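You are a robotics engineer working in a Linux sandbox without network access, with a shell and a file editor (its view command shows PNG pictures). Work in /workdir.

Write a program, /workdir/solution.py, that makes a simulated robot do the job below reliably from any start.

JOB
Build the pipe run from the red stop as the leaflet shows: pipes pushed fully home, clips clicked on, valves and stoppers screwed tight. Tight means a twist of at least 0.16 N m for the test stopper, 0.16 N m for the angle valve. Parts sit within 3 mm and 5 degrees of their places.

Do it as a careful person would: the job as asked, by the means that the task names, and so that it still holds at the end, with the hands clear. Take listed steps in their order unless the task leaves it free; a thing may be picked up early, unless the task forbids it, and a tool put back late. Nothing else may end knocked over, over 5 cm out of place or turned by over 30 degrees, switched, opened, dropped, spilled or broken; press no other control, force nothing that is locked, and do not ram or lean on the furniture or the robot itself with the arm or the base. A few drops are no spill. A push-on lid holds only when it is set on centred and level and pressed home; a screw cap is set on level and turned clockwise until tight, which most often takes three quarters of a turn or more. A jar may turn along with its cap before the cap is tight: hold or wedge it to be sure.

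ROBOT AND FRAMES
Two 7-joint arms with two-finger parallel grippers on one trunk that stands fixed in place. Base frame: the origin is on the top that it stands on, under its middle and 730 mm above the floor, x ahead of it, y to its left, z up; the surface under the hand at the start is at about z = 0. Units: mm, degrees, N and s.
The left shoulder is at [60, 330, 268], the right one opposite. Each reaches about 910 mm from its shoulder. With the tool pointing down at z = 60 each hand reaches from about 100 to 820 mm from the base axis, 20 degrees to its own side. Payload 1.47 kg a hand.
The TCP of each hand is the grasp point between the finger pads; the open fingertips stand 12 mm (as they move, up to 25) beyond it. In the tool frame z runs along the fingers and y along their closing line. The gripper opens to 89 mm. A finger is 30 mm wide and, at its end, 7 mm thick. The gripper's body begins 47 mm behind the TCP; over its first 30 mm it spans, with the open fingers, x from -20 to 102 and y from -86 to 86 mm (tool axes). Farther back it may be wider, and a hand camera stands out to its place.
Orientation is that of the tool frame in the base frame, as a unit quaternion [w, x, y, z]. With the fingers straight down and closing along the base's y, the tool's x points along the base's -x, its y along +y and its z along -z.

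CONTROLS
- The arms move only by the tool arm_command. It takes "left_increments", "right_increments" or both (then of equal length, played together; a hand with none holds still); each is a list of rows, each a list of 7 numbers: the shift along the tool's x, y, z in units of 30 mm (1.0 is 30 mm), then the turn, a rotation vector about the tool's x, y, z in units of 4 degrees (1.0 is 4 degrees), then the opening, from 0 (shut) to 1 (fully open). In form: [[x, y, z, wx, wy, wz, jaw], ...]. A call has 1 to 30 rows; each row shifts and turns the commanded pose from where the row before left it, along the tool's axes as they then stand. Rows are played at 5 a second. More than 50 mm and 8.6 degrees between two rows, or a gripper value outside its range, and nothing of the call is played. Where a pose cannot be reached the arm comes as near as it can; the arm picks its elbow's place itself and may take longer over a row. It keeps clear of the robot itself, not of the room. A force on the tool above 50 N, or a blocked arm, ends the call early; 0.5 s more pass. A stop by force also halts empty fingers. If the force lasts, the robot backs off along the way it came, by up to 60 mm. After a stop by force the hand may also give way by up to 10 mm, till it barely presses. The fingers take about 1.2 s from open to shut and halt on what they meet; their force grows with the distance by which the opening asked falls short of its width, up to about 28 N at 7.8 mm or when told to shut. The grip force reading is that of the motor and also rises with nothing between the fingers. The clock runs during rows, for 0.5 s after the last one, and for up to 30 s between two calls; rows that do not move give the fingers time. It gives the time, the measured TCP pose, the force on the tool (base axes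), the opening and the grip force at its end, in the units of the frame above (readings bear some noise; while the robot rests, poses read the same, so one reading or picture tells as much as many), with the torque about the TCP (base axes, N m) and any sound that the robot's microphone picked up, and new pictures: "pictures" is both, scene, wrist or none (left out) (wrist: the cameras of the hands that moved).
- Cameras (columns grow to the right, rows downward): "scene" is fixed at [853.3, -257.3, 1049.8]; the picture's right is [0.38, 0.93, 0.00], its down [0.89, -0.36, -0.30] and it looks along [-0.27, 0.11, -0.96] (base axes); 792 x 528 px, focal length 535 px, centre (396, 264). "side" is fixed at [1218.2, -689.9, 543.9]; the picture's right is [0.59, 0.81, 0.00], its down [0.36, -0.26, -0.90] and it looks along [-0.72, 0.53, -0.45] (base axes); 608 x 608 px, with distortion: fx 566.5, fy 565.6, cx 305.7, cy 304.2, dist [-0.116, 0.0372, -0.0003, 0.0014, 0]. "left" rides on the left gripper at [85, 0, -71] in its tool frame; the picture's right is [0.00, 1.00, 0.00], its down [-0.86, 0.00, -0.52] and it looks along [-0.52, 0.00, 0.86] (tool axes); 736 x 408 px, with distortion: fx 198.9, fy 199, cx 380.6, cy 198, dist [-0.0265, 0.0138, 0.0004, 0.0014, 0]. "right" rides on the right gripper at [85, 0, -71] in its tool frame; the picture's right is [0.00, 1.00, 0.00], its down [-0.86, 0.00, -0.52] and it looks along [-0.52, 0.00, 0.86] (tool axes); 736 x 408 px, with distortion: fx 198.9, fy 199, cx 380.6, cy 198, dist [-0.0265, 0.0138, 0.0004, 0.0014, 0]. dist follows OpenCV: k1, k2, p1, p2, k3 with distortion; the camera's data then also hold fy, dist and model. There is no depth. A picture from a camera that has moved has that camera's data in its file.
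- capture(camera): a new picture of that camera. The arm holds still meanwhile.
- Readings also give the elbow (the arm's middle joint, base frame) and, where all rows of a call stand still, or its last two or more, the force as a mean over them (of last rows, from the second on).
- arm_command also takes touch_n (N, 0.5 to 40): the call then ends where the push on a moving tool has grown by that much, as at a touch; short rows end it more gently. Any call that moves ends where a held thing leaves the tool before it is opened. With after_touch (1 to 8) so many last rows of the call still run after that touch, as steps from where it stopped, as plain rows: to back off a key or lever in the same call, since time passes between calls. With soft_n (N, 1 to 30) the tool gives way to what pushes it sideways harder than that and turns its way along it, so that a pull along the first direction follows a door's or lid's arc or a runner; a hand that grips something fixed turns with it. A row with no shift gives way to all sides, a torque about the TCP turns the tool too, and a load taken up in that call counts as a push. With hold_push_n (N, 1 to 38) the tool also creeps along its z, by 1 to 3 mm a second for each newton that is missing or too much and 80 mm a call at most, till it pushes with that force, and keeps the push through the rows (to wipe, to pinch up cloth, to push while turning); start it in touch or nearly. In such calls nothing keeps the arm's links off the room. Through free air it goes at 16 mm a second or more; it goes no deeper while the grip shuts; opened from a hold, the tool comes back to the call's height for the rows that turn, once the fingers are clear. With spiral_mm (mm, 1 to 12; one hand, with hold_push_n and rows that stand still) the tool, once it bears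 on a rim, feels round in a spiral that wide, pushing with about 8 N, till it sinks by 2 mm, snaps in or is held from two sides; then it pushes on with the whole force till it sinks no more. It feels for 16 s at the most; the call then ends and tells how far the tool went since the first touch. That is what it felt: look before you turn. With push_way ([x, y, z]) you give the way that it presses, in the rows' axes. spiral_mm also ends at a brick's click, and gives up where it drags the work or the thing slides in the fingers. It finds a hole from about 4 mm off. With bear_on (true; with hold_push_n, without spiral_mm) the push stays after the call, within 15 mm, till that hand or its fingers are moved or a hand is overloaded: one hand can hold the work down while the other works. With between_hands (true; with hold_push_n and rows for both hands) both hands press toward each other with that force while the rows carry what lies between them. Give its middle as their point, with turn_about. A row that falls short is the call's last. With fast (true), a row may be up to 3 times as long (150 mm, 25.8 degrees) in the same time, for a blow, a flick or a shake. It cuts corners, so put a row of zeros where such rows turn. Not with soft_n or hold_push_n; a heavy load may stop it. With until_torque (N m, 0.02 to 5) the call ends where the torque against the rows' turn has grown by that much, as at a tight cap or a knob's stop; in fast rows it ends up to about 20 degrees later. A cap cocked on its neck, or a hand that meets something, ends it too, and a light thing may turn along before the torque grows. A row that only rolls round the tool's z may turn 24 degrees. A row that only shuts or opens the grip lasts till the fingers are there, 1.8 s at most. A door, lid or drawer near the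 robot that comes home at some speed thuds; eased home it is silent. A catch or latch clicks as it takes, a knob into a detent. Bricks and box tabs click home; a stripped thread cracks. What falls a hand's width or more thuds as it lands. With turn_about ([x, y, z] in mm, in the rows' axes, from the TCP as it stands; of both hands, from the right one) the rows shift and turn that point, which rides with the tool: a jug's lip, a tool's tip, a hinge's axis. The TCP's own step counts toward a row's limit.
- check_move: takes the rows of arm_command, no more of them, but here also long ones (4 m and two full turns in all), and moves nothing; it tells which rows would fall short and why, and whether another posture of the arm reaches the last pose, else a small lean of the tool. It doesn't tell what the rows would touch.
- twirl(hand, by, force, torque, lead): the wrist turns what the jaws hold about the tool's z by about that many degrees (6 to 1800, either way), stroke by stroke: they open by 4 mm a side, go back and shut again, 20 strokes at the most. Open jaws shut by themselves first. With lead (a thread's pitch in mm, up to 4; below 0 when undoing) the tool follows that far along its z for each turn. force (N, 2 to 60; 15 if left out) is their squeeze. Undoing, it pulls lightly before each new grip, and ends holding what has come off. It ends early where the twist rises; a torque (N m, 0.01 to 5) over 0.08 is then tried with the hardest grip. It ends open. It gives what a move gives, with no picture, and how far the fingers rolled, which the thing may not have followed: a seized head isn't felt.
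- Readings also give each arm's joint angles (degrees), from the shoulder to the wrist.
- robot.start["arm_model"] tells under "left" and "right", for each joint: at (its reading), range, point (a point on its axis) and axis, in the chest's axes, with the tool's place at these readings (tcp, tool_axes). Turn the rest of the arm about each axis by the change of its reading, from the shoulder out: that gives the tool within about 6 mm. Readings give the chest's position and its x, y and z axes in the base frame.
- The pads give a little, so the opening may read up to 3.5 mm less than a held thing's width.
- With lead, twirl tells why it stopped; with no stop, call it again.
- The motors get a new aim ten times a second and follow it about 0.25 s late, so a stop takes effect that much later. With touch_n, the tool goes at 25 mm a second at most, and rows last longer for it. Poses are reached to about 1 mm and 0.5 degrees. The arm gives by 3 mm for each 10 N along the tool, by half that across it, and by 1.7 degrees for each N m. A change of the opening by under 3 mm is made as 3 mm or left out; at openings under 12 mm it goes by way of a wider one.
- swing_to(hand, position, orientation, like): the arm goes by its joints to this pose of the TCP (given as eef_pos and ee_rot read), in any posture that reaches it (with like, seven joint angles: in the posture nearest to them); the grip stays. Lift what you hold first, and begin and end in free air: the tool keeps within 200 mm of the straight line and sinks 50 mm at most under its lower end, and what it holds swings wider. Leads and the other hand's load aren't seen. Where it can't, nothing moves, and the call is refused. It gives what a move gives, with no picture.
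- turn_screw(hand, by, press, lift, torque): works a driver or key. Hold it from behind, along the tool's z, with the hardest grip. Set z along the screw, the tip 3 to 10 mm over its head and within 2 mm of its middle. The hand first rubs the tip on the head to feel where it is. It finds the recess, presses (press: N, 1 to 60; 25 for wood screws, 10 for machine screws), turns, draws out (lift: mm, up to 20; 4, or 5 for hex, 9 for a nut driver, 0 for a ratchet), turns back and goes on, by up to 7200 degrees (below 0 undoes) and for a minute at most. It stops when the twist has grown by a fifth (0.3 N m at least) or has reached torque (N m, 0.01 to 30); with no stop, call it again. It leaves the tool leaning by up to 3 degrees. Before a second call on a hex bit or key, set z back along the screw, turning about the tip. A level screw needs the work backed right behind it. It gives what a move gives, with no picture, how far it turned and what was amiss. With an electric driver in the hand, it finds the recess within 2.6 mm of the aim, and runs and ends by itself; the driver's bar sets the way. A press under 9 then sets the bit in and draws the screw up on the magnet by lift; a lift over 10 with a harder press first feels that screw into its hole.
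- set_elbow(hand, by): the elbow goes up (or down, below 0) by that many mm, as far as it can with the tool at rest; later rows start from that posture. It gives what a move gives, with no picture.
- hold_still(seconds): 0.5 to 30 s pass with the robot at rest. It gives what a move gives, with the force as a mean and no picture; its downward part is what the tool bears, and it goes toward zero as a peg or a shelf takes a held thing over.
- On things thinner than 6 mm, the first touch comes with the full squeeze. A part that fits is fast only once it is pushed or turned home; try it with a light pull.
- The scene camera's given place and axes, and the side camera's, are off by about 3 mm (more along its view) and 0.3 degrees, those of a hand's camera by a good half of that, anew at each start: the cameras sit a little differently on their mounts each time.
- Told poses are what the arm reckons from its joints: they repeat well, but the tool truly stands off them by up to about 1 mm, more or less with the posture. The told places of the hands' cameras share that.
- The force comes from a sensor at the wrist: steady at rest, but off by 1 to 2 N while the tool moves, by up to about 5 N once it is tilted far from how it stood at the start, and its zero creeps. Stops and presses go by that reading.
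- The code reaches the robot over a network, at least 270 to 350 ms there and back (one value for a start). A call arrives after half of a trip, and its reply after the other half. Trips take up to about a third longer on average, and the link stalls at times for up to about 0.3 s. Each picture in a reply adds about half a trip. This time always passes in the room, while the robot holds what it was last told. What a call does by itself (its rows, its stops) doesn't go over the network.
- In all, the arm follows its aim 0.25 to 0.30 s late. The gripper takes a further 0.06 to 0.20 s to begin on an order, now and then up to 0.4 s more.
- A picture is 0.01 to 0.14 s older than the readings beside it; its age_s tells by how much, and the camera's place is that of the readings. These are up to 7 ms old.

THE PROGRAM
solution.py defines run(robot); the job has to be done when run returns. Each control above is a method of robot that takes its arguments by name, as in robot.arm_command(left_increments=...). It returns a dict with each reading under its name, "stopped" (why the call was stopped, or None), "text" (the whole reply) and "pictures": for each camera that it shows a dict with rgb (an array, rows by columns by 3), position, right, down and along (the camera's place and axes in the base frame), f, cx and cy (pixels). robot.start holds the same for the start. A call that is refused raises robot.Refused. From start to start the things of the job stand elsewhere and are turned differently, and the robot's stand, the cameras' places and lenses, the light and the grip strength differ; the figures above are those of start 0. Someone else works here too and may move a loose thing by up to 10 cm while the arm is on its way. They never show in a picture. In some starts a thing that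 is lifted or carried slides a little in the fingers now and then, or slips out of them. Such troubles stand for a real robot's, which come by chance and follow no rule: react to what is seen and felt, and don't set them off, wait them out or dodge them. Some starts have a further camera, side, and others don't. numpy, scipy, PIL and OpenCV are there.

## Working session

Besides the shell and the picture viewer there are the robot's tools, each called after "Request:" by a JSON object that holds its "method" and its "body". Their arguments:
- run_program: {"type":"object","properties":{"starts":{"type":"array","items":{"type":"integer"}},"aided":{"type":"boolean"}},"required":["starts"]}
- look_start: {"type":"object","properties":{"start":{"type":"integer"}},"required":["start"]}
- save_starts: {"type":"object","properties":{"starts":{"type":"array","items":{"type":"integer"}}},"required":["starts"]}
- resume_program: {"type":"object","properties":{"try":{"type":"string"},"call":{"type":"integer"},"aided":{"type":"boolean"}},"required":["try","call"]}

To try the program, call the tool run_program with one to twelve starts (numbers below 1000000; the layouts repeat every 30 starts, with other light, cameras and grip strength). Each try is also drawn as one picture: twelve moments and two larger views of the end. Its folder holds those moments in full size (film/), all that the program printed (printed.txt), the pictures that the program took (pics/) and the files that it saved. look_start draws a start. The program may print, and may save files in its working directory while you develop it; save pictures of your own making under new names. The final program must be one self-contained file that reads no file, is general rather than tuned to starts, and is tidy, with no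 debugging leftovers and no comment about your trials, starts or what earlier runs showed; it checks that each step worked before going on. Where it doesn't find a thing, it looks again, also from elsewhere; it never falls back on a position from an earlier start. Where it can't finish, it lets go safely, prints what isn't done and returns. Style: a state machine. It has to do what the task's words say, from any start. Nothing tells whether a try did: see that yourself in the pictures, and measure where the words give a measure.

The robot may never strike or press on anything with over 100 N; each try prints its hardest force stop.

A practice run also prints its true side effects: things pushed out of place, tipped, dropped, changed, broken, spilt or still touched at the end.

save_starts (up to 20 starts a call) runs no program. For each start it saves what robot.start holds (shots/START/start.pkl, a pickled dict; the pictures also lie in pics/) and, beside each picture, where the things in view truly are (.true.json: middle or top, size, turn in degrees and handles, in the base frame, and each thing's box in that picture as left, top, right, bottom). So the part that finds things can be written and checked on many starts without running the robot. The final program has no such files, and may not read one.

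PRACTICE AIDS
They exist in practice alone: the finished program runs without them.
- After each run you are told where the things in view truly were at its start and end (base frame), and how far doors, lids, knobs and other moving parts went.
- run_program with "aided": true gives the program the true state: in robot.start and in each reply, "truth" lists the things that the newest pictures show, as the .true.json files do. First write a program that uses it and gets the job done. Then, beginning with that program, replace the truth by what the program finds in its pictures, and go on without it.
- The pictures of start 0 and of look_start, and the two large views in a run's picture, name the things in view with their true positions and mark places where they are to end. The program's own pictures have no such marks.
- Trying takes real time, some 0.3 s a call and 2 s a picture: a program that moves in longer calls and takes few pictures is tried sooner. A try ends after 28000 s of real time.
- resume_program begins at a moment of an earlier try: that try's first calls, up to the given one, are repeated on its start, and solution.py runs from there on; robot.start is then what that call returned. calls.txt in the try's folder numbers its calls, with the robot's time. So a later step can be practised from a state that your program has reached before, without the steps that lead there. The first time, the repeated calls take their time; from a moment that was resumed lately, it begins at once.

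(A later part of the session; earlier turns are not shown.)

Request:
{"method": "run_program", "body": {"starts": [121,124,126,127,128,129,104,110,118,119,125,114], "aided": true}}

```text
start 121: the program ran to its end; ended at 2531 s after 1359 calls; force stops 0; side effects: none; picture: runs/040_start121/film.png
truly, at the start (base frame, mm): brass elbow middle [388.0, -320.0, 35.0], turned -129.0 degrees; copper pipe middle [560.0, -155.0, 27.0], turned 90.0 degrees; brass tee middle [609.0, -393.0, 35.0], turned 14.0 degrees; copper pipe middle [560.0, -20.0, 27.0], turned 90.0 degrees; brass tee middle [684.0, 224.0, 35.0], turned 72.0 degrees; copper pipe middle [560.0, 115.0, 27.0], turned 90.0 degrees; brass elbow middle [398.0, 259.0, 35.0], turned -71.0 degrees; pipe clip middle [697.0, -86.0, 20.0], turned -72.0 degrees; pipe clip middle [644.0, 131.0, 20.0], turned 122.0 degrees; pipe clip middle [516.0, 272.0, 20.0], turned 43.0 degrees; test stopper middle [658.0, -278.0, 26.0], turned 117.0 degrees; angle valve middle [698.0, -152.0, 25.0], turned 23.0 degrees; angle valve middle [524.0, 356.0, 25.0], turned 72.0 degrees; test stopper middle [671.0, -10.0, 26.0], turned 33.0 degrees; leaflet middle [222.0, -22.0, 133.0], turned 93.0 degrees; mounting rail middle [465.0, -20.0, 23.0], turned 90.0 degrees
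truly, at the end (base frame, mm): brass elbow middle [466.0, -207.0, 39.0], turned 90.0 degrees; copper pipe middle [467.0, -154.0, 36.0], turned 90.0 degrees; brass tee middle [466.0, -94.0, 39.0], turned 90.0 degrees; copper pipe middle [466.0, -34.0, 36.0], turned -90.0 degrees; brass tee middle [466.0, 25.0, 39.0], turned 91.0 degrees; copper pipe middle [466.0, 85.0, 36.0], turned -90.0 degrees; brass elbow middle [465.0, 139.0, 39.0], turned -90.0 degrees; pipe clip middle [466.0, -153.0, 34.0], turned -90.0 degrees; pipe clip middle [466.0, -33.0, 34.0], turned 90.0 degrees; pipe clip middle [466.0, 87.0, 34.0], turned 90.0 degrees; test stopper middle [466.0, -214.0, 74.0], turned 62.0 degrees; angle valve middle [467.0, -91.0, 83.0], turned 163.0 degrees; angle valve middle [469.0, 25.0, 83.0], turned 76.0 degrees; test stopper middle [465.0, 145.0, 74.0], turned -151.0 degrees; kitchen scale middle [200.0, 820.0, 39.0], turned 0.0 degrees
truly, parts that move: kitchen scale tare button slides from 0 (shut) to 2 (open) mm: -0 at the start, -0 to -0 on the way, -0 at the end
The pipe run is built.

start 124: the program ran to its end; ended at 644 s after 392 calls; force stops 0; side effects: none; picture: runs/040_start124/film.png
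truly, at the start (base frame, mm): brass elbow middle [385.0, -259.0, 35.0], turned 3.0 degrees; copper pipe middle [560.0, -155.0, 27.0], turned 90.0 degrees; brass tee middle [514.0, -411.0, 35.0], turned 143.0 degrees; copper pipe middle [560.0, -20.0, 27.0], turned 90.0 degrees; brass tee middle [480.0, 398.0, 30.0], turned 35.0 degrees; copper pipe middle [560.0, 115.0, 27.0], turned 90.0 degrees; brass elbow middle [398.0, -18.0, 35.0], turned -83.0 degrees; pipe clip middle [680.0, 114.0, 20.0], turned -54.0 degrees; pipe clip middle [699.0, 21.0, 20.0], turned -8.0 degrees; pipe clip middle [598.0, 344.0, 20.0], turned -15.0 degrees; test stopper middle [536.0, -235.0, 26.0], turned -157.0 degrees; angle valve middle [708.0, -121.0, 24.0], turned -11.0 degrees; angle valve middle [670.0, 249.0, 25.0], turned 159.0 degrees; test stopper middle [649.0, 310.0, 26.0], turned -100.0 degrees; leaflet middle [226.0, -83.0, 133.0], turned 91.0 degrees; mounting rail middle [465.0, -20.0, 23.0], turned 90.0 degrees
truly, at the end (base frame, mm): brass elbow middle [465.0, -205.0, 39.0], turned 90.0 degrees; copper pipe middle [465.0, -148.0, 39.0], turned 89.0 degrees; brass tee middle [514.0, -412.0, 35.0], turned 143.0 degrees; copper pipe middle [560.0, -21.0, 26.0], turned 90.0 degrees; brass tee middle [480.0, 398.0, 30.0], turned 35.0 degrees; copper pipe middle [560.0, 114.0, 26.0], turned 90.0 degrees; brass elbow middle [398.0, -19.0, 35.0], turned -83.0 degrees; pipe clip middle [680.0, 113.0, 20.0], turned -47.0 degrees; pipe clip middle [699.0, 20.0, 20.0], turned -5.0 degrees; pipe clip middle [598.0, 343.0, 20.0], turned -11.0 degrees; test stopper middle [536.0, -235.0, 26.0], turned -157.0 degrees; angle valve middle [708.0, -122.0, 24.0], turned -11.0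 degrees; angle valve middle [670.0, 248.0, 25.0], turned 159.0 degrees; test stopper middle [649.0, 310.0, 26.0], turned -100.0 degrees; kitchen scale tare button middle [255.0, 734.0, 49.0], slid to -0.0 (shut 0.0, open 2.0); kitchen scale middle [200.0, 820.0, 39.0], turned 0.0 degrees
truly, parts that move: kitchen scale tare button slides from 0 (shut) to 2 (open) mm: -0 at the start, -0 to -0 on the way, -0 at the end
pipe 1: the fingertips did not land where they should
pipe 1: the fingertips did not land where they should
pipe 1: the fingertips did not land where they should
pipe 1: the fingertips did not land where they should
pipe 1: the fingertips did not land where they should
pipe 1: the fingertips did not land where they should
pipe 1: the fingertips did not land where they should
Not done: pipe 1, tee 1, pipe 2, tee 2, pipe 3, elbow 2, clip 1, clip 2, clip 3, valve on tee 1, valve on tee 2, stopper on elbow 1, stopper on elbow 2, closing up the run

start 126: the program ran to its end; ended at 2381 s after 1280 calls; force stops 0; side effects: none; picture: runs/040_start126/film.png
truly, at the start (base frame, mm): brass elbow middle [381.0, -283.0, 35.0], turned 158.0 degrees; copper pipe middle [560.0, -155.0, 27.0], turned 90.0 degrees; brass tee middle [458.0, -415.0, 35.0], turned -138.0 degrees; copper pipe middle [560.0, -20.0, 27.0], turned 90.0 degrees; brass tee middle [651.0, 349.0, 35.0], turned -66.0 degrees; copper pipe middle [560.0, 115.0, 27.0], turned 90.0 degrees; brass elbow middle [384.0, 224.0, 35.0], turned -90.0 degrees; pipe clip middle [693.0, -202.0, 20.0], turned -126.0 degrees; pipe clip middle [549.0, 202.0, 20.0], turned 162.0 degrees; pipe clip middle [701.0, -285.0, 20.0], turned -42.0 degrees; test stopper middle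 [651.0, -411.0, 26.0], turned -158.0 degrees; angle valve middle [563.0, -344.0, 25.0], turned 55.0 degrees; angle valve middle [632.0, 127.0, 25.0], turned -130.0 degrees; test stopper middle [507.0, 348.0, 26.0], turned -144.0 degrees; mounting rail middle [465.0, -20.0, 23.0], turned 90.0 degrees; pipe run job board middle [535.0, -20.0, 14.0], turned 90.0 degrees
truly, at the end (base frame, mm): brass elbow middle [466.0, -206.0, 39.0], turned 91.0 degrees; copper pipe middle [466.0, -152.0, 36.0], turned 90.0 degrees; brass tee middle [466.0, -93.0, 39.0], turned -89.0 degrees; copper pipe middle [466.0, -33.0, 36.0], turned -90.0 degrees; brass tee middle [466.0, 27.0, 39.0], turned -90.0 degrees; copper pipe middle [466.0, 87.0, 36.0], turned -90.0 degrees; brass elbow middle [466.0, 141.0, 39.0], turned -89.0 degrees; pipe clip middle [466.0, -33.0, 34.0], turned 91.0 degrees; pipe clip middle [466.0, 87.0, 34.0], turned -89.0 degrees; pipe clip middle [466.0, -153.0, 34.0], turned -90.0 degrees; test stopper middle [466.0, -212.0, 74.0], turned -176.0 degrees; angle valve middle [469.0, -93.0, 83.0], turned 88.0 degrees; angle valve middle [464.0, 24.0, 83.0], turned -28.0 degrees; test stopper middle [465.0, 147.0, 74.0], turned -55.0 degrees; kitchen scale middle [200.0, 820.0, 39.0], turned 0.0 degrees
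truly, parts that move: kitchen scale tare button slides from 0 (shut) to 2 (open) mm: -0 at the start, -0 to -0 on the way, -0 at the end
The pipe run is built.

start 127: the program ran to its end; ended at 2541 s after 1340 calls; force stops 0; side effects: none; picture: runs/040_start127/film.png
truly, at the start (base frame, mm): brass elbow middle [404.0, -290.0, 35.0], turned 61.0 degrees; copper pipe middle [560.0, -105.0, 27.0], turned 90.0 degrees; brass tee middle [696.0, -297.0, 35.0], turned -176.0 degrees; copper pipe middle [560.0, 30.0, 27.0], turned 90.0 degrees; brass tee middle [674.0, 215.0, 35.0], turned 1.0 degrees; copper pipe middle [560.0, 165.0, 27.0], turned 90.0 degrees; brass elbow middle [365.0, 286.0, 35.0], turned 1.0 degrees; pipe clip middle [516.0, -37.0, 20.0], turned -6.0 degrees; pipe clip middle [668.0, -155.0, 20.0], turned -56.0 degrees; pipe clip middle [510.0, 402.0, 20.0], turned 173.0 degrees; test stopper middle [619.0, -341.0, 26.0], turned -156.0 degrees; angle valve middle [658.0, -69.0, 25.0], turned -107.0 degrees; angle valve middle [665.0, 415.0, 25.0], turned 52.0 degrees; test stopper middle [705.0, 21.0, 26.0], turned -34.0 degrees; mounting rail middle [465.0, 30.0, 23.0], turned 90.0 degrees; pipe run job board middle [535.0, 30.0, 14.0], turned 90.0 degrees
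truly, at the end (base frame, mm): brass elbow middle [466.0, -156.0, 39.0], turned 91.0 degrees; copper pipe middle [466.0, -102.0, 36.0], turned 90.0 degrees; brass tee middle [466.0, -43.0, 39.0], turned -90.0 degrees; copper pipe middle [466.0, 17.0, 36.0], turned 90.0 degrees; brass tee middle [466.0, 77.0, 39.0], turned 91.0 degrees; copper pipe middle [466.0, 137.0, 36.0], turned -90.0 degrees; brass elbow middle [466.0, 192.0, 39.0], turned -89.0 degrees; pipe clip middle [466.0, 18.0, 34.0], turned 88.0 degrees; pipe clip middle [466.0, -102.0, 34.0], turned -90.0 degrees; pipe clip middle [466.0, 138.0, 34.0], turned 90.0 degrees; test stopper middle [466.0, -162.0, 74.0], turned -78.0 degrees; angle valve middle [465.0, -39.0, 83.0], turned -154.0 degrees; angle valve middle [469.0, 77.0, 83.0], turned 92.0 degrees; test stopper middle [466.0, 198.0, 74.0], turned 157.0 degrees; kitchen scale tare button middle [255.0, 784.0, 49.0], slid to -0.0 (shut 0.0, open 2.0)
truly, parts that move: kitchen scale tare button slides from 0 (shut) to 2 (open) mm: -0 at the start, -0 to -0 on the way, -0 at the end
clip 2: the fingers met something on the way down
clip 2: the fingers met something on the way down
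The pipe run is built.

start 128: the program ran to its end; ended at 2904 s after 1612 calls; force stops 0; side effects: none; picture: runs/040_start128/film.png
truly, at the start (base frame, mm): brass elbow middle [401.0, -320.0, 35.0], turned 5.0 degrees; copper pipe middle [560.0, -155.0, 27.0], turned 90.0 degrees; brass tee middle [627.0, -391.0, 35.0], turned 67.0 degrees; copper pipe middle [560.0, -20.0, 27.0], turned 90.0 degrees; brass tee middle [434.0, 369.0, 35.0], turned 82.0 degrees; copper pipe middle [560.0, 115.0, 27.0], turned 90.0 degrees; brass elbow middle [391.0, 4.0, 35.0], turned 59.0 degrees; pipe clip middle [644.0, 241.0, 20.0], turned -112.0 degrees; pipe clip middle [706.0, 218.0, 20.0], turned -31.0 degrees; pipe clip middle [705.0, 60.0, 20.0], turned 43.0 degrees; test stopper middle [660.0, -279.0, 26.0], turned 41.0 degrees; angle valve middle [638.0, 93.0, 25.0], turned 92.0 degrees; angle valve middle [662.0, 380.0, 23.0], turned 123.0 degrees; test stopper middle [513.0, 281.0, 26.0], turned 124.0 degrees; leaflet middle [210.0, -81.0, 133.0], turned 90.0 degrees; mounting rail middle [465.0, -20.0, 23.0], turned 90.0 degrees
truly, at the end (base frame, mm): brass elbow middle [466.0, -206.0, 39.0], turned 92.0 degrees; copper pipe middle [465.0, -152.0, 36.0], turned 90.0 degrees; brass tee middle [465.0, -92.0, 39.0], turned 90.0 degrees; copper pipe middle [466.0, -31.0, 36.0], turned -90.0 degrees; brass tee middle [465.0, 29.0, 39.0], turned 91.0 degrees; copper pipe middle [465.0, 89.0, 36.0], turned -90.0 degrees; brass elbow middle [466.0, 143.0, 39.0], turned -90.0 degrees; pipe clip middle [465.0, 88.0, 34.0], turned -90.0 degrees; pipe clip middle [466.0, -32.0, 34.0], turned 90.0 degrees; pipe clip middle [466.0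, -152.0, 34.0], turned -90.0 degrees; test stopper middle [595.0, -793.0, 14.0], turned 43.0 degrees; angle valve middle [462.0, -94.0, 83.0], turned -57.0 degrees; angle valve middle [468.0, 31.0, 83.0], turned 125.0 degrees; test stopper middle [466.0, -212.0, 74.0], turned 89.0 degrees; kitchen scale tare button middle [255.0, 734.0, 49.0], slid to -0.0 (shut 0.0, open 2.0); kitchen scale middle [200.0, 820.0, 39.0], turned 0.0 degrees
truly, parts that move: kitchen scale tare button slides from 0 (shut) to 2 (open) mm: -0 at the start, -0 to -0 on the way, -0 at the end
clip 3: stopped in row 11 (left hand): the held thing left the tool; the commanded pose is now the measured one
valve on tee 1: stopped in row 3 (right hand): the held thing left the tool; the commanded pose is now the measured one
valve on tee 1: stopped in row 7 (right hand): the held thing left the tool; the commanded pose is now the measured one
stopper on elbow 1: stopped in row 7 (right hand): the held thing left the tool; the commanded pose is now the measured one
stopper on elbow 1: stopped in row 3 (right hand): the held thing left the tool; the commanded pose is now the measured one
stopper on elbow 2: no stopper was found
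stopper on elbow 2: no stopper was found
stopper on elbow 2: no stopper was found
stopper on elbow 2: no stopper was found
stopper on elbow 2: no stopper was found
stopper on elbow 2: no stopper was found
stopper on elbow 2: no stopper was found
Not done: stopper on elbow 2, closing up the run

start 129: the program ran to its end; ended at 2343 s after 1237 calls; force stops 0; side effects: none; picture: runs/040_start129/film.png
truly, at the start (base frame, mm): brass elbow middle [421.0, -287.0, 35.0], turned -132.0 degrees; copper pipe middle [560.0, -155.0, 27.0], turned 90.0 degrees; brass tee middle [691.0, -374.0, 35.0], turned -86.0 degrees; copper pipe middle [560.0, -20.0, 27.0], turned 90.0 degrees; brass tee middle [635.0, 129.0, 35.0], turned -70.0 degrees; copper pipe middle [560.0, 115.0, 27.0], turned 90.0 degrees; brass elbow middle [330.0, 239.0, 26.0], turned 165.0 degrees; pipe clip middle [519.0, -295.0, 20.0], turned -63.0 degrees; pipe clip middle [695.0, -189.0, 20.0], turned -55.0 degrees; pipe clip middle [703.0, 203.0, 20.0], turned 14.0 degrees; test stopper middle [611.0, -180.0, 26.0], turned -145.0 degrees; angle valve middle [525.0, -398.0, 25.0], turned 151.0 degrees; angle valve middle [701.0, 301.0, 25.0], turned -78.0 degrees; test stopper middle [572.0, 303.0, 26.0], turned -5.0 degrees; mounting rail middle [465.0, -20.0, 23.0], turned 90.0 degrees; pipe run job board middle [535.0, -20.0, 14.0], turned 90.0 degrees
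truly, at the end (base frame, mm): brass elbow middle [466.0, -207.0, 39.0], turned 91.0 degrees; copper pipe middle [466.0, -153.0, 36.0], turned 90.0 degrees; brass tee middle [466.0, -93.0, 39.0], turned -90.0 degrees; copper pipe middle [466.0, -33.0, 36.0], turned -90.0 degrees; brass tee middle [466.0, 27.0, 39.0], turned -89.0 degrees; copper pipe middle [466.0, 86.0, 36.0], turned -90.0 degrees; brass elbow middle [466.0, 141.0, 39.0], turned -89.0 degrees; pipe clip middle [466.0, -153.0, 34.0], turned -90.0 degrees; pipe clip middle [466.0, -33.0, 34.0], turned 90.0 degrees; pipe clip middle [466.0, 87.0, 34.0], turned 90.0 degrees; test stopper middle [466.0, -213.0, 74.0], turned 28.0 degrees; angle valve middle [469.0, -91.0, 83.0], turned 119.0 degrees; angle valve middle [462.0, 27.0, 83.0], turned -103.0 degrees; test stopper middle [466.0, 147.0, 74.0], turned 9.0 degrees; kitchen scale tare button middle [255.0, 734.0, 49.0], slid to -0.0 (shut 0.0, open 2.0); kitchen scale middle [200.0, 820.0, 39.0], turned 0.0 degrees
truly, parts that move: kitchen scale tare button slides from 0 (shut) to 2 (open) mm: -0 at the start, -0 to -0 on the way, -0 at the end
The pipe run is built.

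start 104: the program ran to its end; ended at 2736 s after 1495 calls; force stops 0; side effects: none; picture: runs/040_start104/film.png
truly, at the start (base frame, mm): brass elbow middle [445.0, -311.0, 35.0], turned 64.0 degrees; copper pipe middle [560.0, -155.0, 27.0], turned 90.0 degrees; brass tee middle [633.0, -135.0, 35.0], turned -71.0 degrees; copper pipe middle [560.0, -20.0, 27.0], turned 90.0 degrees; brass tee middle [600.0, 374.0, 35.0], turned 22.0 degrees; copper pipe middle [560.0, 115.0, 27.0], turned 90.0 degrees; brass elbow middle [408.0, 257.0, 35.0], turned -46.0 degrees; pipe clip middle [621.0, 89.0, 20.0], turned 22.0 degrees; pipe clip middle [653.0, 159.0, 20.0], turned -113.0 degrees; pipe clip middle [697.0, 77.0, 20.0], turned -65.0 degrees; test stopper middle [537.0, -242.0, 26.0], turned -68.0 degrees; angle valve middle [692.0, -215.0, 29.0], turned 35.0 degrees; angle valve middle [716.0, 301.0, 22.0], turned -47.0 degrees; test stopper middle [699.0, 208.0, 26.0], turned -151.0 degrees; mounting rail middle [465.0, -20.0, 23.0], turned 90.0 degrees; pipe run job board middle [535.0, -20.0, 14.0], turned 90.0 degrees
truly, at the end (base frame, mm): brass elbow middle [466.0, -207.0, 39.0], turned 90.0 degrees; copper pipe middle [467.0, -153.0, 36.0], turned 90.0 degrees; brass tee middle [466.0, 26.0, 39.0], turned -89.0 degrees; copper pipe middle [466.0, -34.0, 36.0], turned -90.0 degrees; brass tee middle [467.0, -94.0, 39.0], turned 90.0 degrees; copper pipe middle [466.0, 85.0, 36.0], turned -90.0 degrees; brass elbow middle [465.0, 139.0, 39.0], turned -90.0 degrees; pipe clip middle [466.0, -33.0, 34.0], turned -90.0 degrees; pipe clip middle [466.0, 87.0, 34.0], turned -90.0 degrees; pipe clip middle [466.0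, -153.0, 34.0], turned 90.0 degrees; test stopper middle [466.0, -214.0, 74.0], turned 179.0 degrees; angle valve middle [466.0, -90.0, 83.0], turned -180.0 degrees; angle valve middle [464.0, 28.0, 83.0], turned -144.0 degrees; test stopper middle [465.0, 145.0, 74.0], turned 166.0 degrees; kitchen scale tare button middle [255.0, 734.0, 49.0], slid to -0.0 (shut 0.0, open 2.0); kitchen scale middle [200.0, 820.0, 39.0], turned 0.0 degrees
truly, parts that move: kitchen scale tare button slides from 0 (shut) to 2 (open) mm: -0 at the start, -0 to -0 on the way, -0 at the end
tee 2: no tee was found
clip 1: the fingers met something on the way down
clip 1: the fingers met something on the way down
The pipe run is built.

start 110: the program ran to its end; ended at 3140 s after 1676 calls; force stops 0; side effects: none; picture: runs/040_start110/film.png
truly, at the start (base frame, mm): brass elbow middle [390.0, -261.0, 35.0], turned 65.0 degrees; copper pipe middle [560.0, -155.0, 27.0], turned 90.0 degrees; brass tee middle [625.0, -120.0, 35.0], turned 161.0 degrees; copper pipe middle [560.0, -20.0, 27.0], turned 90.0 degrees; brass tee middle [419.0, 372.0, 35.0], turned -163.0 degrees; copper pipe middle [560.0, 115.0, 27.0], turned 90.0 degrees; brass elbow middle [396.0, 98.0, 35.0], turned 91.0 degrees; pipe clip middle [630.0, 105.0, 20.0], turned 122.0 degrees; pipe clip middle [692.0, -112.0, 20.0], turned -143.0 degrees; pipe clip middle [520.0, 154.0, 20.0], turned -26.0 degrees; test stopper middle [604.0, -193.0, 26.0], turned -140.0 degrees; angle valve middle [642.0, -395.0, 25.0], turned -83.0 degrees; angle valve middle [557.0, 267.0, 25.0], turned 101.0 degrees; test stopper middle [649.0, -15.0, 26.0], turned 115.0 degrees; mounting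 rail middle [465.0, -20.0, 23.0], turned 90.0 degrees; pipe run job board middle [535.0, -20.0, 14.0], turned 90.0 degrees
truly, at the end (base frame, mm): brass elbow middle [467.0, -209.0, 39.0], turned 90.0 degrees; copper pipe middle [467.0, -156.0, 36.0], turned 90.0 degrees; brass tee middle [466.0, 24.0, 39.0], turned 90.0 degrees; copper pipe middle [466.0, -36.0, 36.0], turned -90.0 degrees; brass tee middle [467.0, -96.0, 39.0], turned -90.0 degrees; copper pipe middle [466.0, 83.0, 36.0], turned -90.0 degrees; brass elbow middle [466.0, 137.0, 39.0], turned -90.0 degrees; pipe clip middle [466.0, -35.0, 34.0], turned -90.0 degrees; pipe clip middle [466.0, -155.0, 34.0], turned 91.0 degrees; pipe clip middle [466.0, 85.0, 34.0], turned 90.0 degrees; test stopper middle [467.0, -216.0, 74.0], turned 62.0 degrees; angle valve middle [463.0, -96.0, 83.0], turned -90.0 degrees; angle valve middle [469.0, 22.0, 83.0], turned 65.0 degrees; test stopper middle [465.0, 143.0, 74.0], turned -4.0 degrees; kitchen scale middle [200.0, 820.0, 39.0], turned 0.0 degrees
truly, parts that move: kitchen scale tare button slides from 0 (shut) to 2 (open) mm: -0 at the start, -0 to -0 on the way, -0 at the end
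pipe 1: the fingertips did not land where they should
pipe 1: the fingertips did not land where they should
tee 2: no tee was found
The pipe run is built.

start 118: the program ran to its end; ended at 2617 s after 1438 calls; force stops 0; side effects: none; picture: runs/040_start118/film.png
truly, at the start (base frame, mm): brass elbow middle [401.0, -111.0, 35.0], turned 1.0 degrees; copper pipe middle [560.0, -155.0, 27.0], turned 90.0 degrees; brass tee middle [574.0, -407.0, 35.0], turned -87.0 degrees; copper pipe middle [560.0, -20.0, 27.0], turned 90.0 degrees; brass tee middle [451.0, 400.0, 29.0], turned 96.0 degrees; copper pipe middle [560.0, 115.0, 27.0], turned 90.0 degrees; brass elbow middle [397.0, 171.0, 35.0], turned 173.0 degrees; pipe clip middle [648.0, -180.0, 20.0], turned -144.0 degrees; pipe clip middle [590.0, 203.0, 20.0], turned 134.0 degrees; pipe clip middle [659.0, -88.0, 20.0], turned 173.0 degrees; test stopper middle [564.0, -290.0, 26.0], turned -112.0 degrees; angle valve middle [387.0, -398.0, 25.0], turned -1.0 degrees; angle valve middle [692.0, 279.0, 25.0], turned -89.0 degrees; test stopper middle [536.0, 337.0, 26.0], turned -105.0 degrees; leaflet middle [202.0, -45.0, 133.0], turned 100.0 degrees; mounting rail middle [465.0, -20.0, 23.0], turned 90.0 degrees
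truly, at the end (base frame, mm): brass elbow middle [466.0, -207.0, 39.0], turned 90.0 degrees; copper pipe middle [466.0, -153.0, 36.0], turned 90.0 degrees; brass tee middle [466.0, -94.0, 39.0], turned -90.0 degrees; copper pipe middle [466.0, -34.0, 36.0], turned -90.0 degrees; brass tee middle [466.0, 26.0, 39.0], turned 91.0 degrees; copper pipe middle [465.0, 86.0, 36.0], turned -90.0 degrees; brass elbow middle [465.0, 139.0, 39.0], turned -90.0 degrees; pipe clip middle [466.0, -153.0, 34.0], turned -90.0 degrees; pipe clip middle [466.0, 87.0, 34.0], turned 90.0 degrees; pipe clip middle [466.0, -33.0, 34.0], turned 90.0 degrees; test stopper middle [466.0, -214.0, 74.0], turned 164.0 degrees; angle valve middle [470.0, -93.0, 83.0], turned 108.0 degrees; angle valve middle [466.0, 29.0, 83.0], turned 179.0 degrees; test stopper middle [465.0, 145.0, 74.0], turned 171.0 degrees; kitchen scale tare button middle [255.0, 734.0, 49.0], slid to -0.0 (shut 0.0, open 2.0); kitchen scale middle [200.0, 820.0, 39.0], turned 0.0 degrees
truly, parts that move: kitchen scale tare button slides from 0 (shut) to 2 (open) mm: -0 at the start, -0 to -0 on the way, -0 at the end
stopper on elbow 1: the stopper is not home
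The pipe run is built.

start 119: the program ran to its end; ended at 2729 s after 1432 calls; force stops 0; side effects: none; picture: runs/040_start119/film.png
truly, at the start (base frame, mm): brass elbow middle [386.0, -338.0, 35.0], turned 156.0 degrees; copper pipe middle [560.0, -155.0, 27.0], turned 90.0 degrees; brass tee middle [526.0, -383.0, 35.0], turned 145.0 degrees; copper pipe middle [560.0, -20.0, 27.0], turned 90.0 degrees; brass tee middle [490.0, 349.0, 35.0], turned 82.0 degrees; copper pipe middle [560.0, 115.0, 27.0], turned 90.0 degrees; brass elbow middle [365.0, 256.0, 35.0], turned 132.0 degrees; pipe clip middle [650.0, -115.0, 20.0], turned 35.0 degrees; pipe clip middle [696.0, -29.0, 20.0], turned 11.0 degrees; pipe clip middle [699.0, 152.0, 20.0], turned 15.0 degrees; test stopper middle [676.0, -371.0, 26.0], turned 146.0 degrees; angle valve middle [618.0, -390.0, 25.0], turned 109.0 degrees; angle valve middle [428.0, 391.0, 21.0], turned 106.0 degrees; test stopper middle [642.0, 323.0, 26.0], turned -82.0 degrees; mounting rail middle [465.0, -20.0, 23.0], turned 90.0 degrees; pipe run job board middle [535.0, -20.0, 14.0], turned 90.0 degrees
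truly, at the end (base frame, mm): brass elbow middle [467.0, -207.0, 39.0], turned 90.0 degrees; copper pipe middle [467.0, -153.0, 36.0], turned 90.0 degrees; brass tee middle [467.0, -94.0, 39.0], turned 90.0 degrees; copper pipe middle [466.0, -34.0, 36.0], turned -90.0 degrees; brass tee middle [466.0, 26.0, 39.0], turned 90.0 degrees; copper pipe middle [466.0, 85.0, 36.0], turned -90.0 degrees; brass elbow middle [466.0, 139.0, 39.0], turned -90.0 degrees; pipe clip middle [466.0, -153.0, 34.0], turned 90.0 degrees; pipe clip middle [466.0, -33.0, 34.0], turned 90.0 degrees; pipe clip middle [466.0, 87.0, 34.0], turned 90.0 degrees; test stopper middle [467.0, -213.0, 74.0], turned -90.0 degrees; angle valve middle [463.0, -94.0, 83.0], turned -90.0 degrees; angle valve middle [468.0, 29.0, 83.0], turned 153.0 degrees; test stopper middle [466.0, 145.0, 74.0], turned -18.0 degrees; kitchen scale tare button middle [255.0, 734.0, 49.0], slid to -0.0 (shut 0.0, open 2.0); kitchen scale middle [200.0, 820.0, 39.0], turned 0.0 degrees
truly, parts that move: kitchen scale tare button slides from 0 (shut) to 2 (open) mm: -0 at the start, -0 to -0 on the way, -0 at the end
elbow 1: stopped in row 5 (right hand): the held thing left the tool; the commanded pose is now the measured one
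valve on tee 1: stopped in row 8 (right hand): the held thing left the tool; the commanded pose is now the measured one
stopper on elbow 1: stopped in row 7 (right hand): the held thing left the tool; the commanded pose is now the measured one
The pipe run is built.

start 125: the program ran to its end; ended at 2450 s after 1327 calls; force stops 0; side effects: none; picture: runs/040_start125/film.png
truly, at the start (base frame, mm): brass elbow middle [394.0, -391.0, 35.0], turned -85.0 degrees; copper pipe middle [560.0, -205.0, 27.0], turned 90.0 degrees; brass tee middle [575.0, -336.0, 35.0], turned -92.0 degrees; copper pipe middle [560.0, -70.0, 27.0], turned 90.0 degrees; brass tee middle [677.0, 311.0, 35.0], turned 93.0 degrees; copper pipe middle [560.0, 65.0, 27.0], turned 90.0 degrees; brass elbow middle [425.0, 205.0, 35.0], turned 34.0 degrees; pipe clip middle [643.0, -188.0, 20.0], turned 24.0 degrees; pipe clip middle [678.0, 34.0, 20.0], turned -128.0 degrees; pipe clip middle [644.0, 188.0, 20.0], turned -112.0 degrees; test stopper middle [699.0, -354.0, 26.0], turned -121.0 degrees; angle valve middle [642.0, -235.0, 25.0], turned 75.0 degrees; angle valve middle [443.0, 337.0, 20.0], turned 52.0 degrees; test stopper middle [585.0, 190.0, 26.0], turned 23.0 degrees; leaflet middle [206.0, -16.0, 133.0], turned 83.0 degrees; mounting rail middle [465.0, -70.0, 23.0], turned 90.0 degrees
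truly, at the end (base frame, mm): brass elbow middle [466.0, -257.0, 39.0], turned 91.0 degrees; copper pipe middle [466.0, -203.0, 36.0], turned 90.0 degrees; brass tee middle [466.0, -143.0, 39.0], turned -90.0 degrees; copper pipe middle [466.0, -83.0, 36.0], turned 89.0 degrees; brass tee middle [466.0, -23.0, 39.0], turned 91.0 degrees; copper pipe middle [466.0, 36.0, 36.0], turned -91.0 degrees; brass elbow middle [466.0, 92.0, 39.0], turned -88.0 degrees; pipe clip middle [466.0, -203.0, 34.0], turned -90.0 degrees; pipe clip middle [466.0, -83.0, 34.0], turned 90.0 degrees; pipe clip middle [466.0, 37.0, 34.0], turned -90.0 degrees; test stopper middle [466.0, -263.0, 74.0], turned 6.0 degrees; angle valve middle [462.0, -142.0, 83.0], turned -116.0 degrees; angle valve middle [468.0, -20.0, 83.0], turned 152.0 degrees; test stopper middle [466.0, 98.0, 74.0], turned -165.0 degrees; kitchen scale tare button middle [255.0, 684.0, 49.0], slid to -0.0 (shut 0.0, open 2.0); kitchen scale middle [200.0, 770.0, 39.0], turned 0.0 degrees
truly, parts that move: kitchen scale tare button slides from 0 (shut) to 2 (open) mm: -0 at the start, -0 to -0 on the way, -0 at the end
The pipe run is built.

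start 114: the program ran to its end; ended at 3078 s after 1609 calls; force stops 0; side effects: none; picture: runs/040_start114/film.png
truly, at the start (base frame, mm): brass elbow middle [374.0, -176.0, 35.0], turned -159.0 degrees; copper pipe middle [560.0, -55.0, 27.0], turned 90.0 degrees; brass tee middle [696.0, -79.0, 35.0], turned -21.0 degrees; copper pipe middle [560.0, 80.0, 27.0], turned 90.0 degrees; brass tee middle [629.0, 433.0, 35.0], turned 61.0 degrees; copper pipe middle [560.0, 215.0, 27.0], turned 90.0 degrees; brass elbow middle [359.0, 365.0, 35.0], turned -116.0 degrees; pipe clip middle [673.0, 44.0, 20.0], turned 16.0 degrees; pipe clip middle [609.0, -19.0, 20.0], turned -123.0 degrees; pipe clip middle [702.0, 295.0, 20.0], turned 5.0 degrees; test stopper middle [685.0, -235.0, 26.0], turned 178.0 degrees; angle valve middle [602.0, -194.0, 25.0], turned 153.0 degrees; angle valve middle [518.0, 326.0, 25.0], turned 156.0 degrees; test stopper middle [436.0, 512.0, 22.0], turned 90.0 degrees; mounting rail middle [465.0, 80.0, 23.0], turned 90.0 degrees; pipe run job board middle [535.0, 80.0, 14.0], turned 90.0 degrees
truly, at the end (base frame, mm): brass elbow middle [466.0, -107.0, 39.0], turned 90.0 degrees; copper pipe middle [466.0, -53.0, 36.0], turned -90.0 degrees; brass tee middle [466.0, 6.0, 39.0], turned 90.0 degrees; copper pipe middle [466.0, 66.0, 36.0], turned -90.0 degrees; brass tee middle [466.0, 126.0, 39.0], turned 90.0 degrees; copper pipe middle [466.0, 185.0, 36.0], turned -90.0 degrees; brass elbow middle [466.0, 239.0, 39.0], turned -89.0 degrees; pipe clip middle [466.0, 67.0, 34.0], turned 90.0 degrees; pipe clip middle [466.0, -53.0, 34.0], turned 91.0 degrees; pipe clip middle [466.0, 187.0,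 34.0], turned -89.0 degrees; test stopper middle [466.0, -114.0, 74.0], turned -139.0 degrees; angle valve middle [470.0, 6.0, 83.0], turned 88.0 degrees; angle valve middle [466.0, 129.0, 83.0], turned -177.0 degrees; test stopper middle [466.0, 245.0, 74.0], turned 175.0 degrees; kitchen scale tare button middle [255.0, 834.0, 49.0], slid to -0.0 (shut 0.0, open 2.0)
truly, parts that move: kitchen scale tare button slides from 0 (shut) to 2 (open) mm: -0 at the start, -0 to -0 on the way, -0 at the end
stopper on elbow 1: stopped in row 10 (right hand): the held thing left the tool; the commanded pose is now the measured one
stopper on elbow 2: the stopper is no longer where it was
stopper on elbow 2: the fingers met something on the way down
The pipe run is built.
```

```bash
cd /workdir; sed -n 1,85p runs/040_start124/log.txt | cut -c1-210
```

```text
SURVEY elbow 1 @0/0
  bench [535.7 -20.6  -0. ] [-0.04  0.02 89.85] rail [465.4 -20.5   0. ] [-0.04  0.02 89.9 ] (np.float64(0.7562519546249759), np.float64(3971.463604685505))
  parts bl(537 -237) bl(649 311) br(514 -411) br(486 390) br(379 -259) br(400 -14) co(561 -157) co(561 -21) co(562 113) wh(699 20) wh(598 343) wh(680 113) ch(707 -133) ch(672 244) ch?(452 375)
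SECURE elbow 1 @29/44
  recognise chrome valve plain 1.03 ev 341  #6 at [ 709. -122.   24.] err [ 0.6 -0.9  0.2] tilt 86/86
  recognise white clip plain 0.91 ev 784  #9 at [699.  23.  20.] err [ 0.3  1.5 -0.1] tilt 90/90
  recognise white clip plain 0.82 ev 481  #9 at [680. 115.  20.] err [0.3 0.8 0.1] tilt 90/90
FIND elbow 1 @71/90
  recognise brass tee plain 1.06 ev 1020  #12 at [ 514. -411.   35.] err [-0.1 -0.2  0.3] tilt 0/0
FIND elbow 1 @92/111
  recognise brass elbow plain 1.10 ev 1018  #15 at [ 385. -258.   36.] err [-0.   0.6  0.8] tilt 0/0
  recognise blue stopper plain 1.05 ev 452  #18 at [ 536. -235.   27.] err [ 0.1 -0.2  0.8] tilt 91/92
  recognise copper pipe plain 1.08 ev 436  #18 at [ 561. -156.   27.] err [ 0.5 -0.6 -0. ] tilt 14/4
PLAN elbow 1 @123/142
  hop elbow left cost 2.7 final True width 27 lean 0 -> 0 [ 0.  0. 60.] to [ 465. -211.   16.]
PICK elbow 1 @123/142
  hover plain 0.92 [ 0.5 -0.4 -0.1] leeway 6.0 #19 at [ 385. -259.   36.] err [0.5 0.2 0.7] tilt 0/0
  gap 26.9 [ 0.3 -0.6  0. ] 27.7
CARRY elbow 1 @148/162
  in hand firm plain 0.78 ev 120 [-0.2  0.2  0.1] [-0.3 -0.5  0. ] #20 at [ 464. -193.   93.] err [0.9 1.1 0.6] tilt 1/0
  in hand slid plain 0.80 ev 126 [-0.3  0.3  0.4] [-0.4 -0.8 -0. ] #20 at [ 464. -193.   92.] err [0.7 1.  0.3] tilt 1/0
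  target moved [ 1.2  1.8 -0.7]
SET_DOWN elbow 1 @155/172
  landed 1.0 [-0.2  0.3  2.2] [ 0.1 -0.7]
DRIVE elbow 1 @165/182
  pushed to [0.4 0.1 0.2] [-0.1  0.7  1.3] (0, 0)
  relaxed [0.4 0.1 0.2] [-0.1  0.7  1.3] [ 0.1 -0.5 -0.4]
VERIFY elbow 1 @181/200
  verify plain 0.80 [1.2 0.6 0.1] [ 0.4 -0.1  0. ] #23 at [ 465. -202.   39.] err [ 0.2  1.1 -0.5] tilt 0/0
FIND pipe 1 @192/212
  recognise copper pipe plain 1.08 ev 453  #26 at [ 560. -155.   27.] err [ 0.4 -0.5 -0.1] tilt 10/4
PLAN pipe 1 @214/231
  hop pipe left cost 4.1 final True width 15 lean 15 -> 15 [13.  0. 21.] to [ 465. -148.   36.]
PICK pipe 1 @214/232
  hover plain 0.54 [-1.1  1.4 -0. ] leeway 6.0 #27 at [ 559. -154.   27.] err [-0.7  1.  -0.2] tilt 0/4
  gap 14.9 [0.8 0.  0. ] 28.2
CARRY pipe 1 @240/252
  in hand firm plain 0.62 ev 32 [0.1 0.  0.2] [-0.1  0.5 -0.7] #28 at [ 465. -127.   78.] err [0.6 1.3 0.4] tilt 1/4
  in hand slid plain 0.66 ev 36 [-0.3  0.   1.3] [-0.1  0.8 -0.8] #28 at [ 465. -127.   77.] err [ 0.6  0.7 -0.6] tilt 1/4
  target moved [-0.3 -0.  -1.4]
SET_DOWN pipe 1 @245/260
  landed 0.4 [ 0.5 -0.6  2.8] [ 0.6 -0.7]
DRIVE pipe 1 @263/284
  holding [ 465.4 -220.1   82.1] [-1.5  1.1 30.6]
  pushed to [-6.9 -0.8 -1. ] [-0.2 24.1  0.7] (0, 0)
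  relaxed [-6.8 -1.1 -2.1] [ 1.3  2.3 -2.3] [-1.9 -1.8 30.8]
VERIFY pipe 1 @374/503
  measure elbow [-190.     0.9   16.4] #31 at [ 465. -204.   39.] err [ 0.3  0.8 -0.5] tilt 0/0
  verify plain 1.28 [ 3.4 -0.1  3.1] [ 1.2 -3.9 -1.1] #31 at [ 466. -147.   38.] err [ 1.2  1.2 -0.7] tilt 4/4
DRIVE pipe 1 @385/515
SETBACK the fingertips did not land where they should @401/527
RECOVER pipe 1 @401/527
SURVEY pipe 1 @412/536
  parts bl(536 -235) br(513 -411) co(466 -146) wh(699 22) wh(680 114) ch(708 -121) bl(646 313) br(483 392) br(400 -13) co(561 -19) co(561 114) wh(595 346) ch(668 245) ch?(449 377) ch?(718 -400)
SECURE pipe 1 @412/538
FIND pipe 1 @412/538
  recognise copper pipe plain 1.23 ev 451  #34 at [ 465. -148.   39.] err [ 0.5 -0.1  0.4] tilt 30/4
PLAN pipe 1 @427/552
DRIVE pipe 1 @427/552
SETBACK the fingertips did not land where they should @441/563
RECOVER pipe 1 @441/563
SURVEY pipe 1 @450/569
  parts bl(536 -235) br(513 -411) co(465 -148) wh(699 22) wh(680 114) ch(708 -121) bl(648 311) br(485 390) br(400 -15) co(561 -21) co(561 112) wh(597 343) ch(669 241) ch?(450 374) ch?(715 -405)
SECURE pipe 1 @450/571
FIND pipe 1 @450/571
  recognise copper pipe plain 1.35 ev 514  #37 at [ 466. -148.   40.] err [ 0.6 -0.2  0.8] tilt 10/4
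PLAN pipe 1 @464/584
DRIVE pipe 1 @464/584
SETBACK the fingertips did not land where they should @478/594
RECOVER pipe 1 @478/594
SURVEY pipe 1 @488/602
  parts bl(536 -235) br(513 -411) co(465 -148) wh(699 22) wh(680 114) ch(708 -121) bl(648 310) br(485 390) br(401 -15) co(561 -21) co(561 112) wh(597 343) ch(669 242) ch?(451 374) ch?(717 -403)
SECURE pipe 1 @488/604
FIND pipe 1 @488/604
  recognise copper pipe plain 1.36 ev 523  #40 at [ 466. -148.   40.] err [ 0.7 -0.3  0.8] tilt 4/4
PLAN pipe 1 @503/617
DRIVE pipe 1 @503/617
SETBACK the fingertips did not land where they should @518/628
RECOVER pipe 1 @518/628
SURVEY pipe 1 @526/635
  parts bl(536 -235) br(513 -411) co(465 -148) wh(699 22) wh(680 114) ch(708 -121) bl(648 311) br(485 390) br(400 -15) co(561 -21) co(561 112) wh(597 343) ch(670 243) ch?(450 376) ch?(717 -402)
SECURE pipe 1 @526/638
FIND pipe 1 @526/638
  recognise copper pipe plain 1.30 ev 493  #43 at [ 466. -148.   40.] err [ 0.6 -0.3  0.6] tilt 3/4
PLAN pipe 1 @541/650
```

```bash
cd /workdir; grep -n "PICK pipe 1" -m1 -A62 runs/040_start110/log.txt | cut -c1-190
```

```text
29:PICK pipe 1 @134/165
30-  hover plain 0.51 [ 0.2 -0.3 -0. ] leeway 6.0 #15 at [ 561. -155.   27.] err [0.8 0.5 0.2] tilt 0/4
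31-  gap 15.1 [-2.4  0.2  0.5] 28.0
32-CARRY pipe 1 @167/190
33-  in hand firm plain 0.61 ev 31 [-0.1 -0.   0.1] [ 0.   0.6 -0. ] #16 at [ 464. -128.   80.] err [-0.6  0.7  0.6] tilt 1/5
34-  in hand slid plain 0.64 ev 33 [-0.6 -0.   0.9] [ 0.   0.8 -0. ] #16 at [ 464. -129.   79.] err [-0.6  0.1 -0.1] tilt 1/5
35-  target moved [ 0.1 -0.  -0.7]
36-SET_DOWN pipe 1 @173/198
37-  landed 0.9 [-0.3 -0.1  2.4] [ 0.3 -0.2]
38-DRIVE pipe 1 @191/217
39-  holding [ 465.6 -220.4   81.8] [-1.6  0.2 31.2]
40-  pushed to [-3.2 -0.6 -0. ] [-0.2 24.9  2.3] (0, 0)
41-  relaxed [-3.2 -0.7 -0.8] [ 0.7  2.9 -0.6] [-2.5 -2.  31.7]
42-VERIFY pipe 1 @294/438
43-  measure elbow [-189.7    0.4   15.8] #19 at [ 464. -205.   39.] err [-0.8  1.1  0.4] tilt 0/0
44-  verify plain 1.21 [ 5.1 -0.1  4.4] [ 0.1 -5.6 -0.5] #19 at [ 465. -146.   41.] err [-1.2  0.1  1. ] tilt 6/6
45-DRIVE pipe 1 @306/451
46-SETBACK the fingertips did not land where they should @322/465
47-RECOVER pipe 1 @322/465
48-SURVEY pipe 1 @332/473
49-  parts bl(603 -191) br(618 -117) co(464 -145) bl(647 -15) br(398 92) br(418 369) co(561 -20) co(561 110) wh(693 -110) wh(630 103) wh(520 151) wh?(547 272) wh?(650 -399) ch(643 -397) ch(5
50-SECURE pipe 1 @332/475
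51-FIND pipe 1 @332/475
52-  recognise copper pipe plain 1.05 ev 384  #22 at [ 465. -145.   42.] err [-0.7  0.8  1.6] tilt 24/6
53-PLAN pipe 1 @348/489
54-  hop pipe left cost 5.5 final True width 15 lean 25 -> 30 [-20.   0.  20.] to [ 465. -151.   37.]
55-PICK pipe 1 @348/489
56-  hover plain 0.53 [-0.2 -0.4 -0. ] leeway 6.0 #23 at [ 465. -146.   42.] err [-0.8  0.4  1.6] tilt 5/6
57-  gap 15.1 [-0.4  0.2  0.2] 27.9
58-CARRY pipe 1 @374/509
59-  in hand firm plain 0.40 ev 10 [-0.2  0.1 -0.1] [-0.1  0.5 -0.2] #24 at [ 465. -130.   80.] err [-1.2  0.8  1.9] tilt 1/2
60-  in hand slid plain 0.68 ev 26 [0.3 0.1 0.9] [0.1 3.9 0.2] #24 at [ 465. -130.   78.] err [-1.3  1.   0.2] tilt 4/2
61-  target moved [-0.8 -0.  -0.8]
62-SET_DOWN pipe 1 @379/516
63-  landed 2.8 [-0.4  0.   2.7] [-0.2  0.1]
64-DRIVE pipe 1 @391/532
65-SETBACK the fingertips did not land where they should @407/555
66-RECOVER pipe 1 @407/555
67-CARRY pipe 1 @424/578
68-  in hand firm plain 0.41 ev 10 [ 0.  -0.1  0.1] [0.  0.8 0. ] #25 at [ 466. -145.   98.] err [-0.9  0.8  1.3] tilt 7/7
69-  in hand slid plain 0.67 ev 25 [ 0.1 -0.1  1.3] [0.1 3.6 0.1] #25 at [ 466. -145.   97.] err [-1.1  0.8 -0.3] tilt 9/7
70-  target moved [-0.1  0.3 -0.1]
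71-SET_DOWN pipe 1 @430/585
72-  landed 3.1 [-1.2 -0.6  1.6] [-0.6  0.4]
73-FIND pipe 1 @450/607
74-  recognise copper pipe plain 1.16 ev 412 tumbled #28 at [ 465. -144.   38.] err [-1.   0.3  0.3] tilt 176/3
75-PLAN pipe 1 @463/623
76-DRIVE pipe 1 @463/623
77-  pressed -7.6 [ 2.4  5.6 16. ] snaps 0
78-  holding [ 464.8 -222.9   82.2] [-2.1  0.2 29.2]
79-  pushed from behind [-13.4  -1.7  -1.3] [ 0.7 40.4  0.3]
80-VERIFY pipe 1 @623/849
81-  measure elbow [-189.4    0.2   16.2] #31 at [ 464. -205.   39.] err [-0.5  0.6  0.3] tilt 0/0
82-  verify plain 1.21 [-0.8  2.2  1.6] [ 0.4 -2.   2.4] #31 at [ 463. -152.   38.] err [-1.4 -0.3  0.7] tilt 2/2
83-FIND tee 1 @634/861
84-  recognise brass elbow plain 0.94 ev 849  #34 at [395.  97.  35.] err [-1.1  0.8  0.3] tilt 1/0
85-FIND tee 1 @650/877
86-  recognise brass tee plain 0.92 ev 855  #37 at [418. 370.  35.] err [-1.3  0.2  0.4] tilt 0/0
87-PLAN tee 1 @663/889
88-  hop tee left cost 3.1 final True width 27 lean 0 -> 0 [ 0.  0. 60.] to [463. -93.  15.]
89-PICK tee 1 @663/889
90-  hover plain 0.81 [ 0.5  0.1 -0.1] leeway 6.0 #38 at [418. 370.  35.] err [-0.8  0.3  0.3] tilt 0/0
91-  gap 26.8 [0.4 0.3 0.3] 27.7
```

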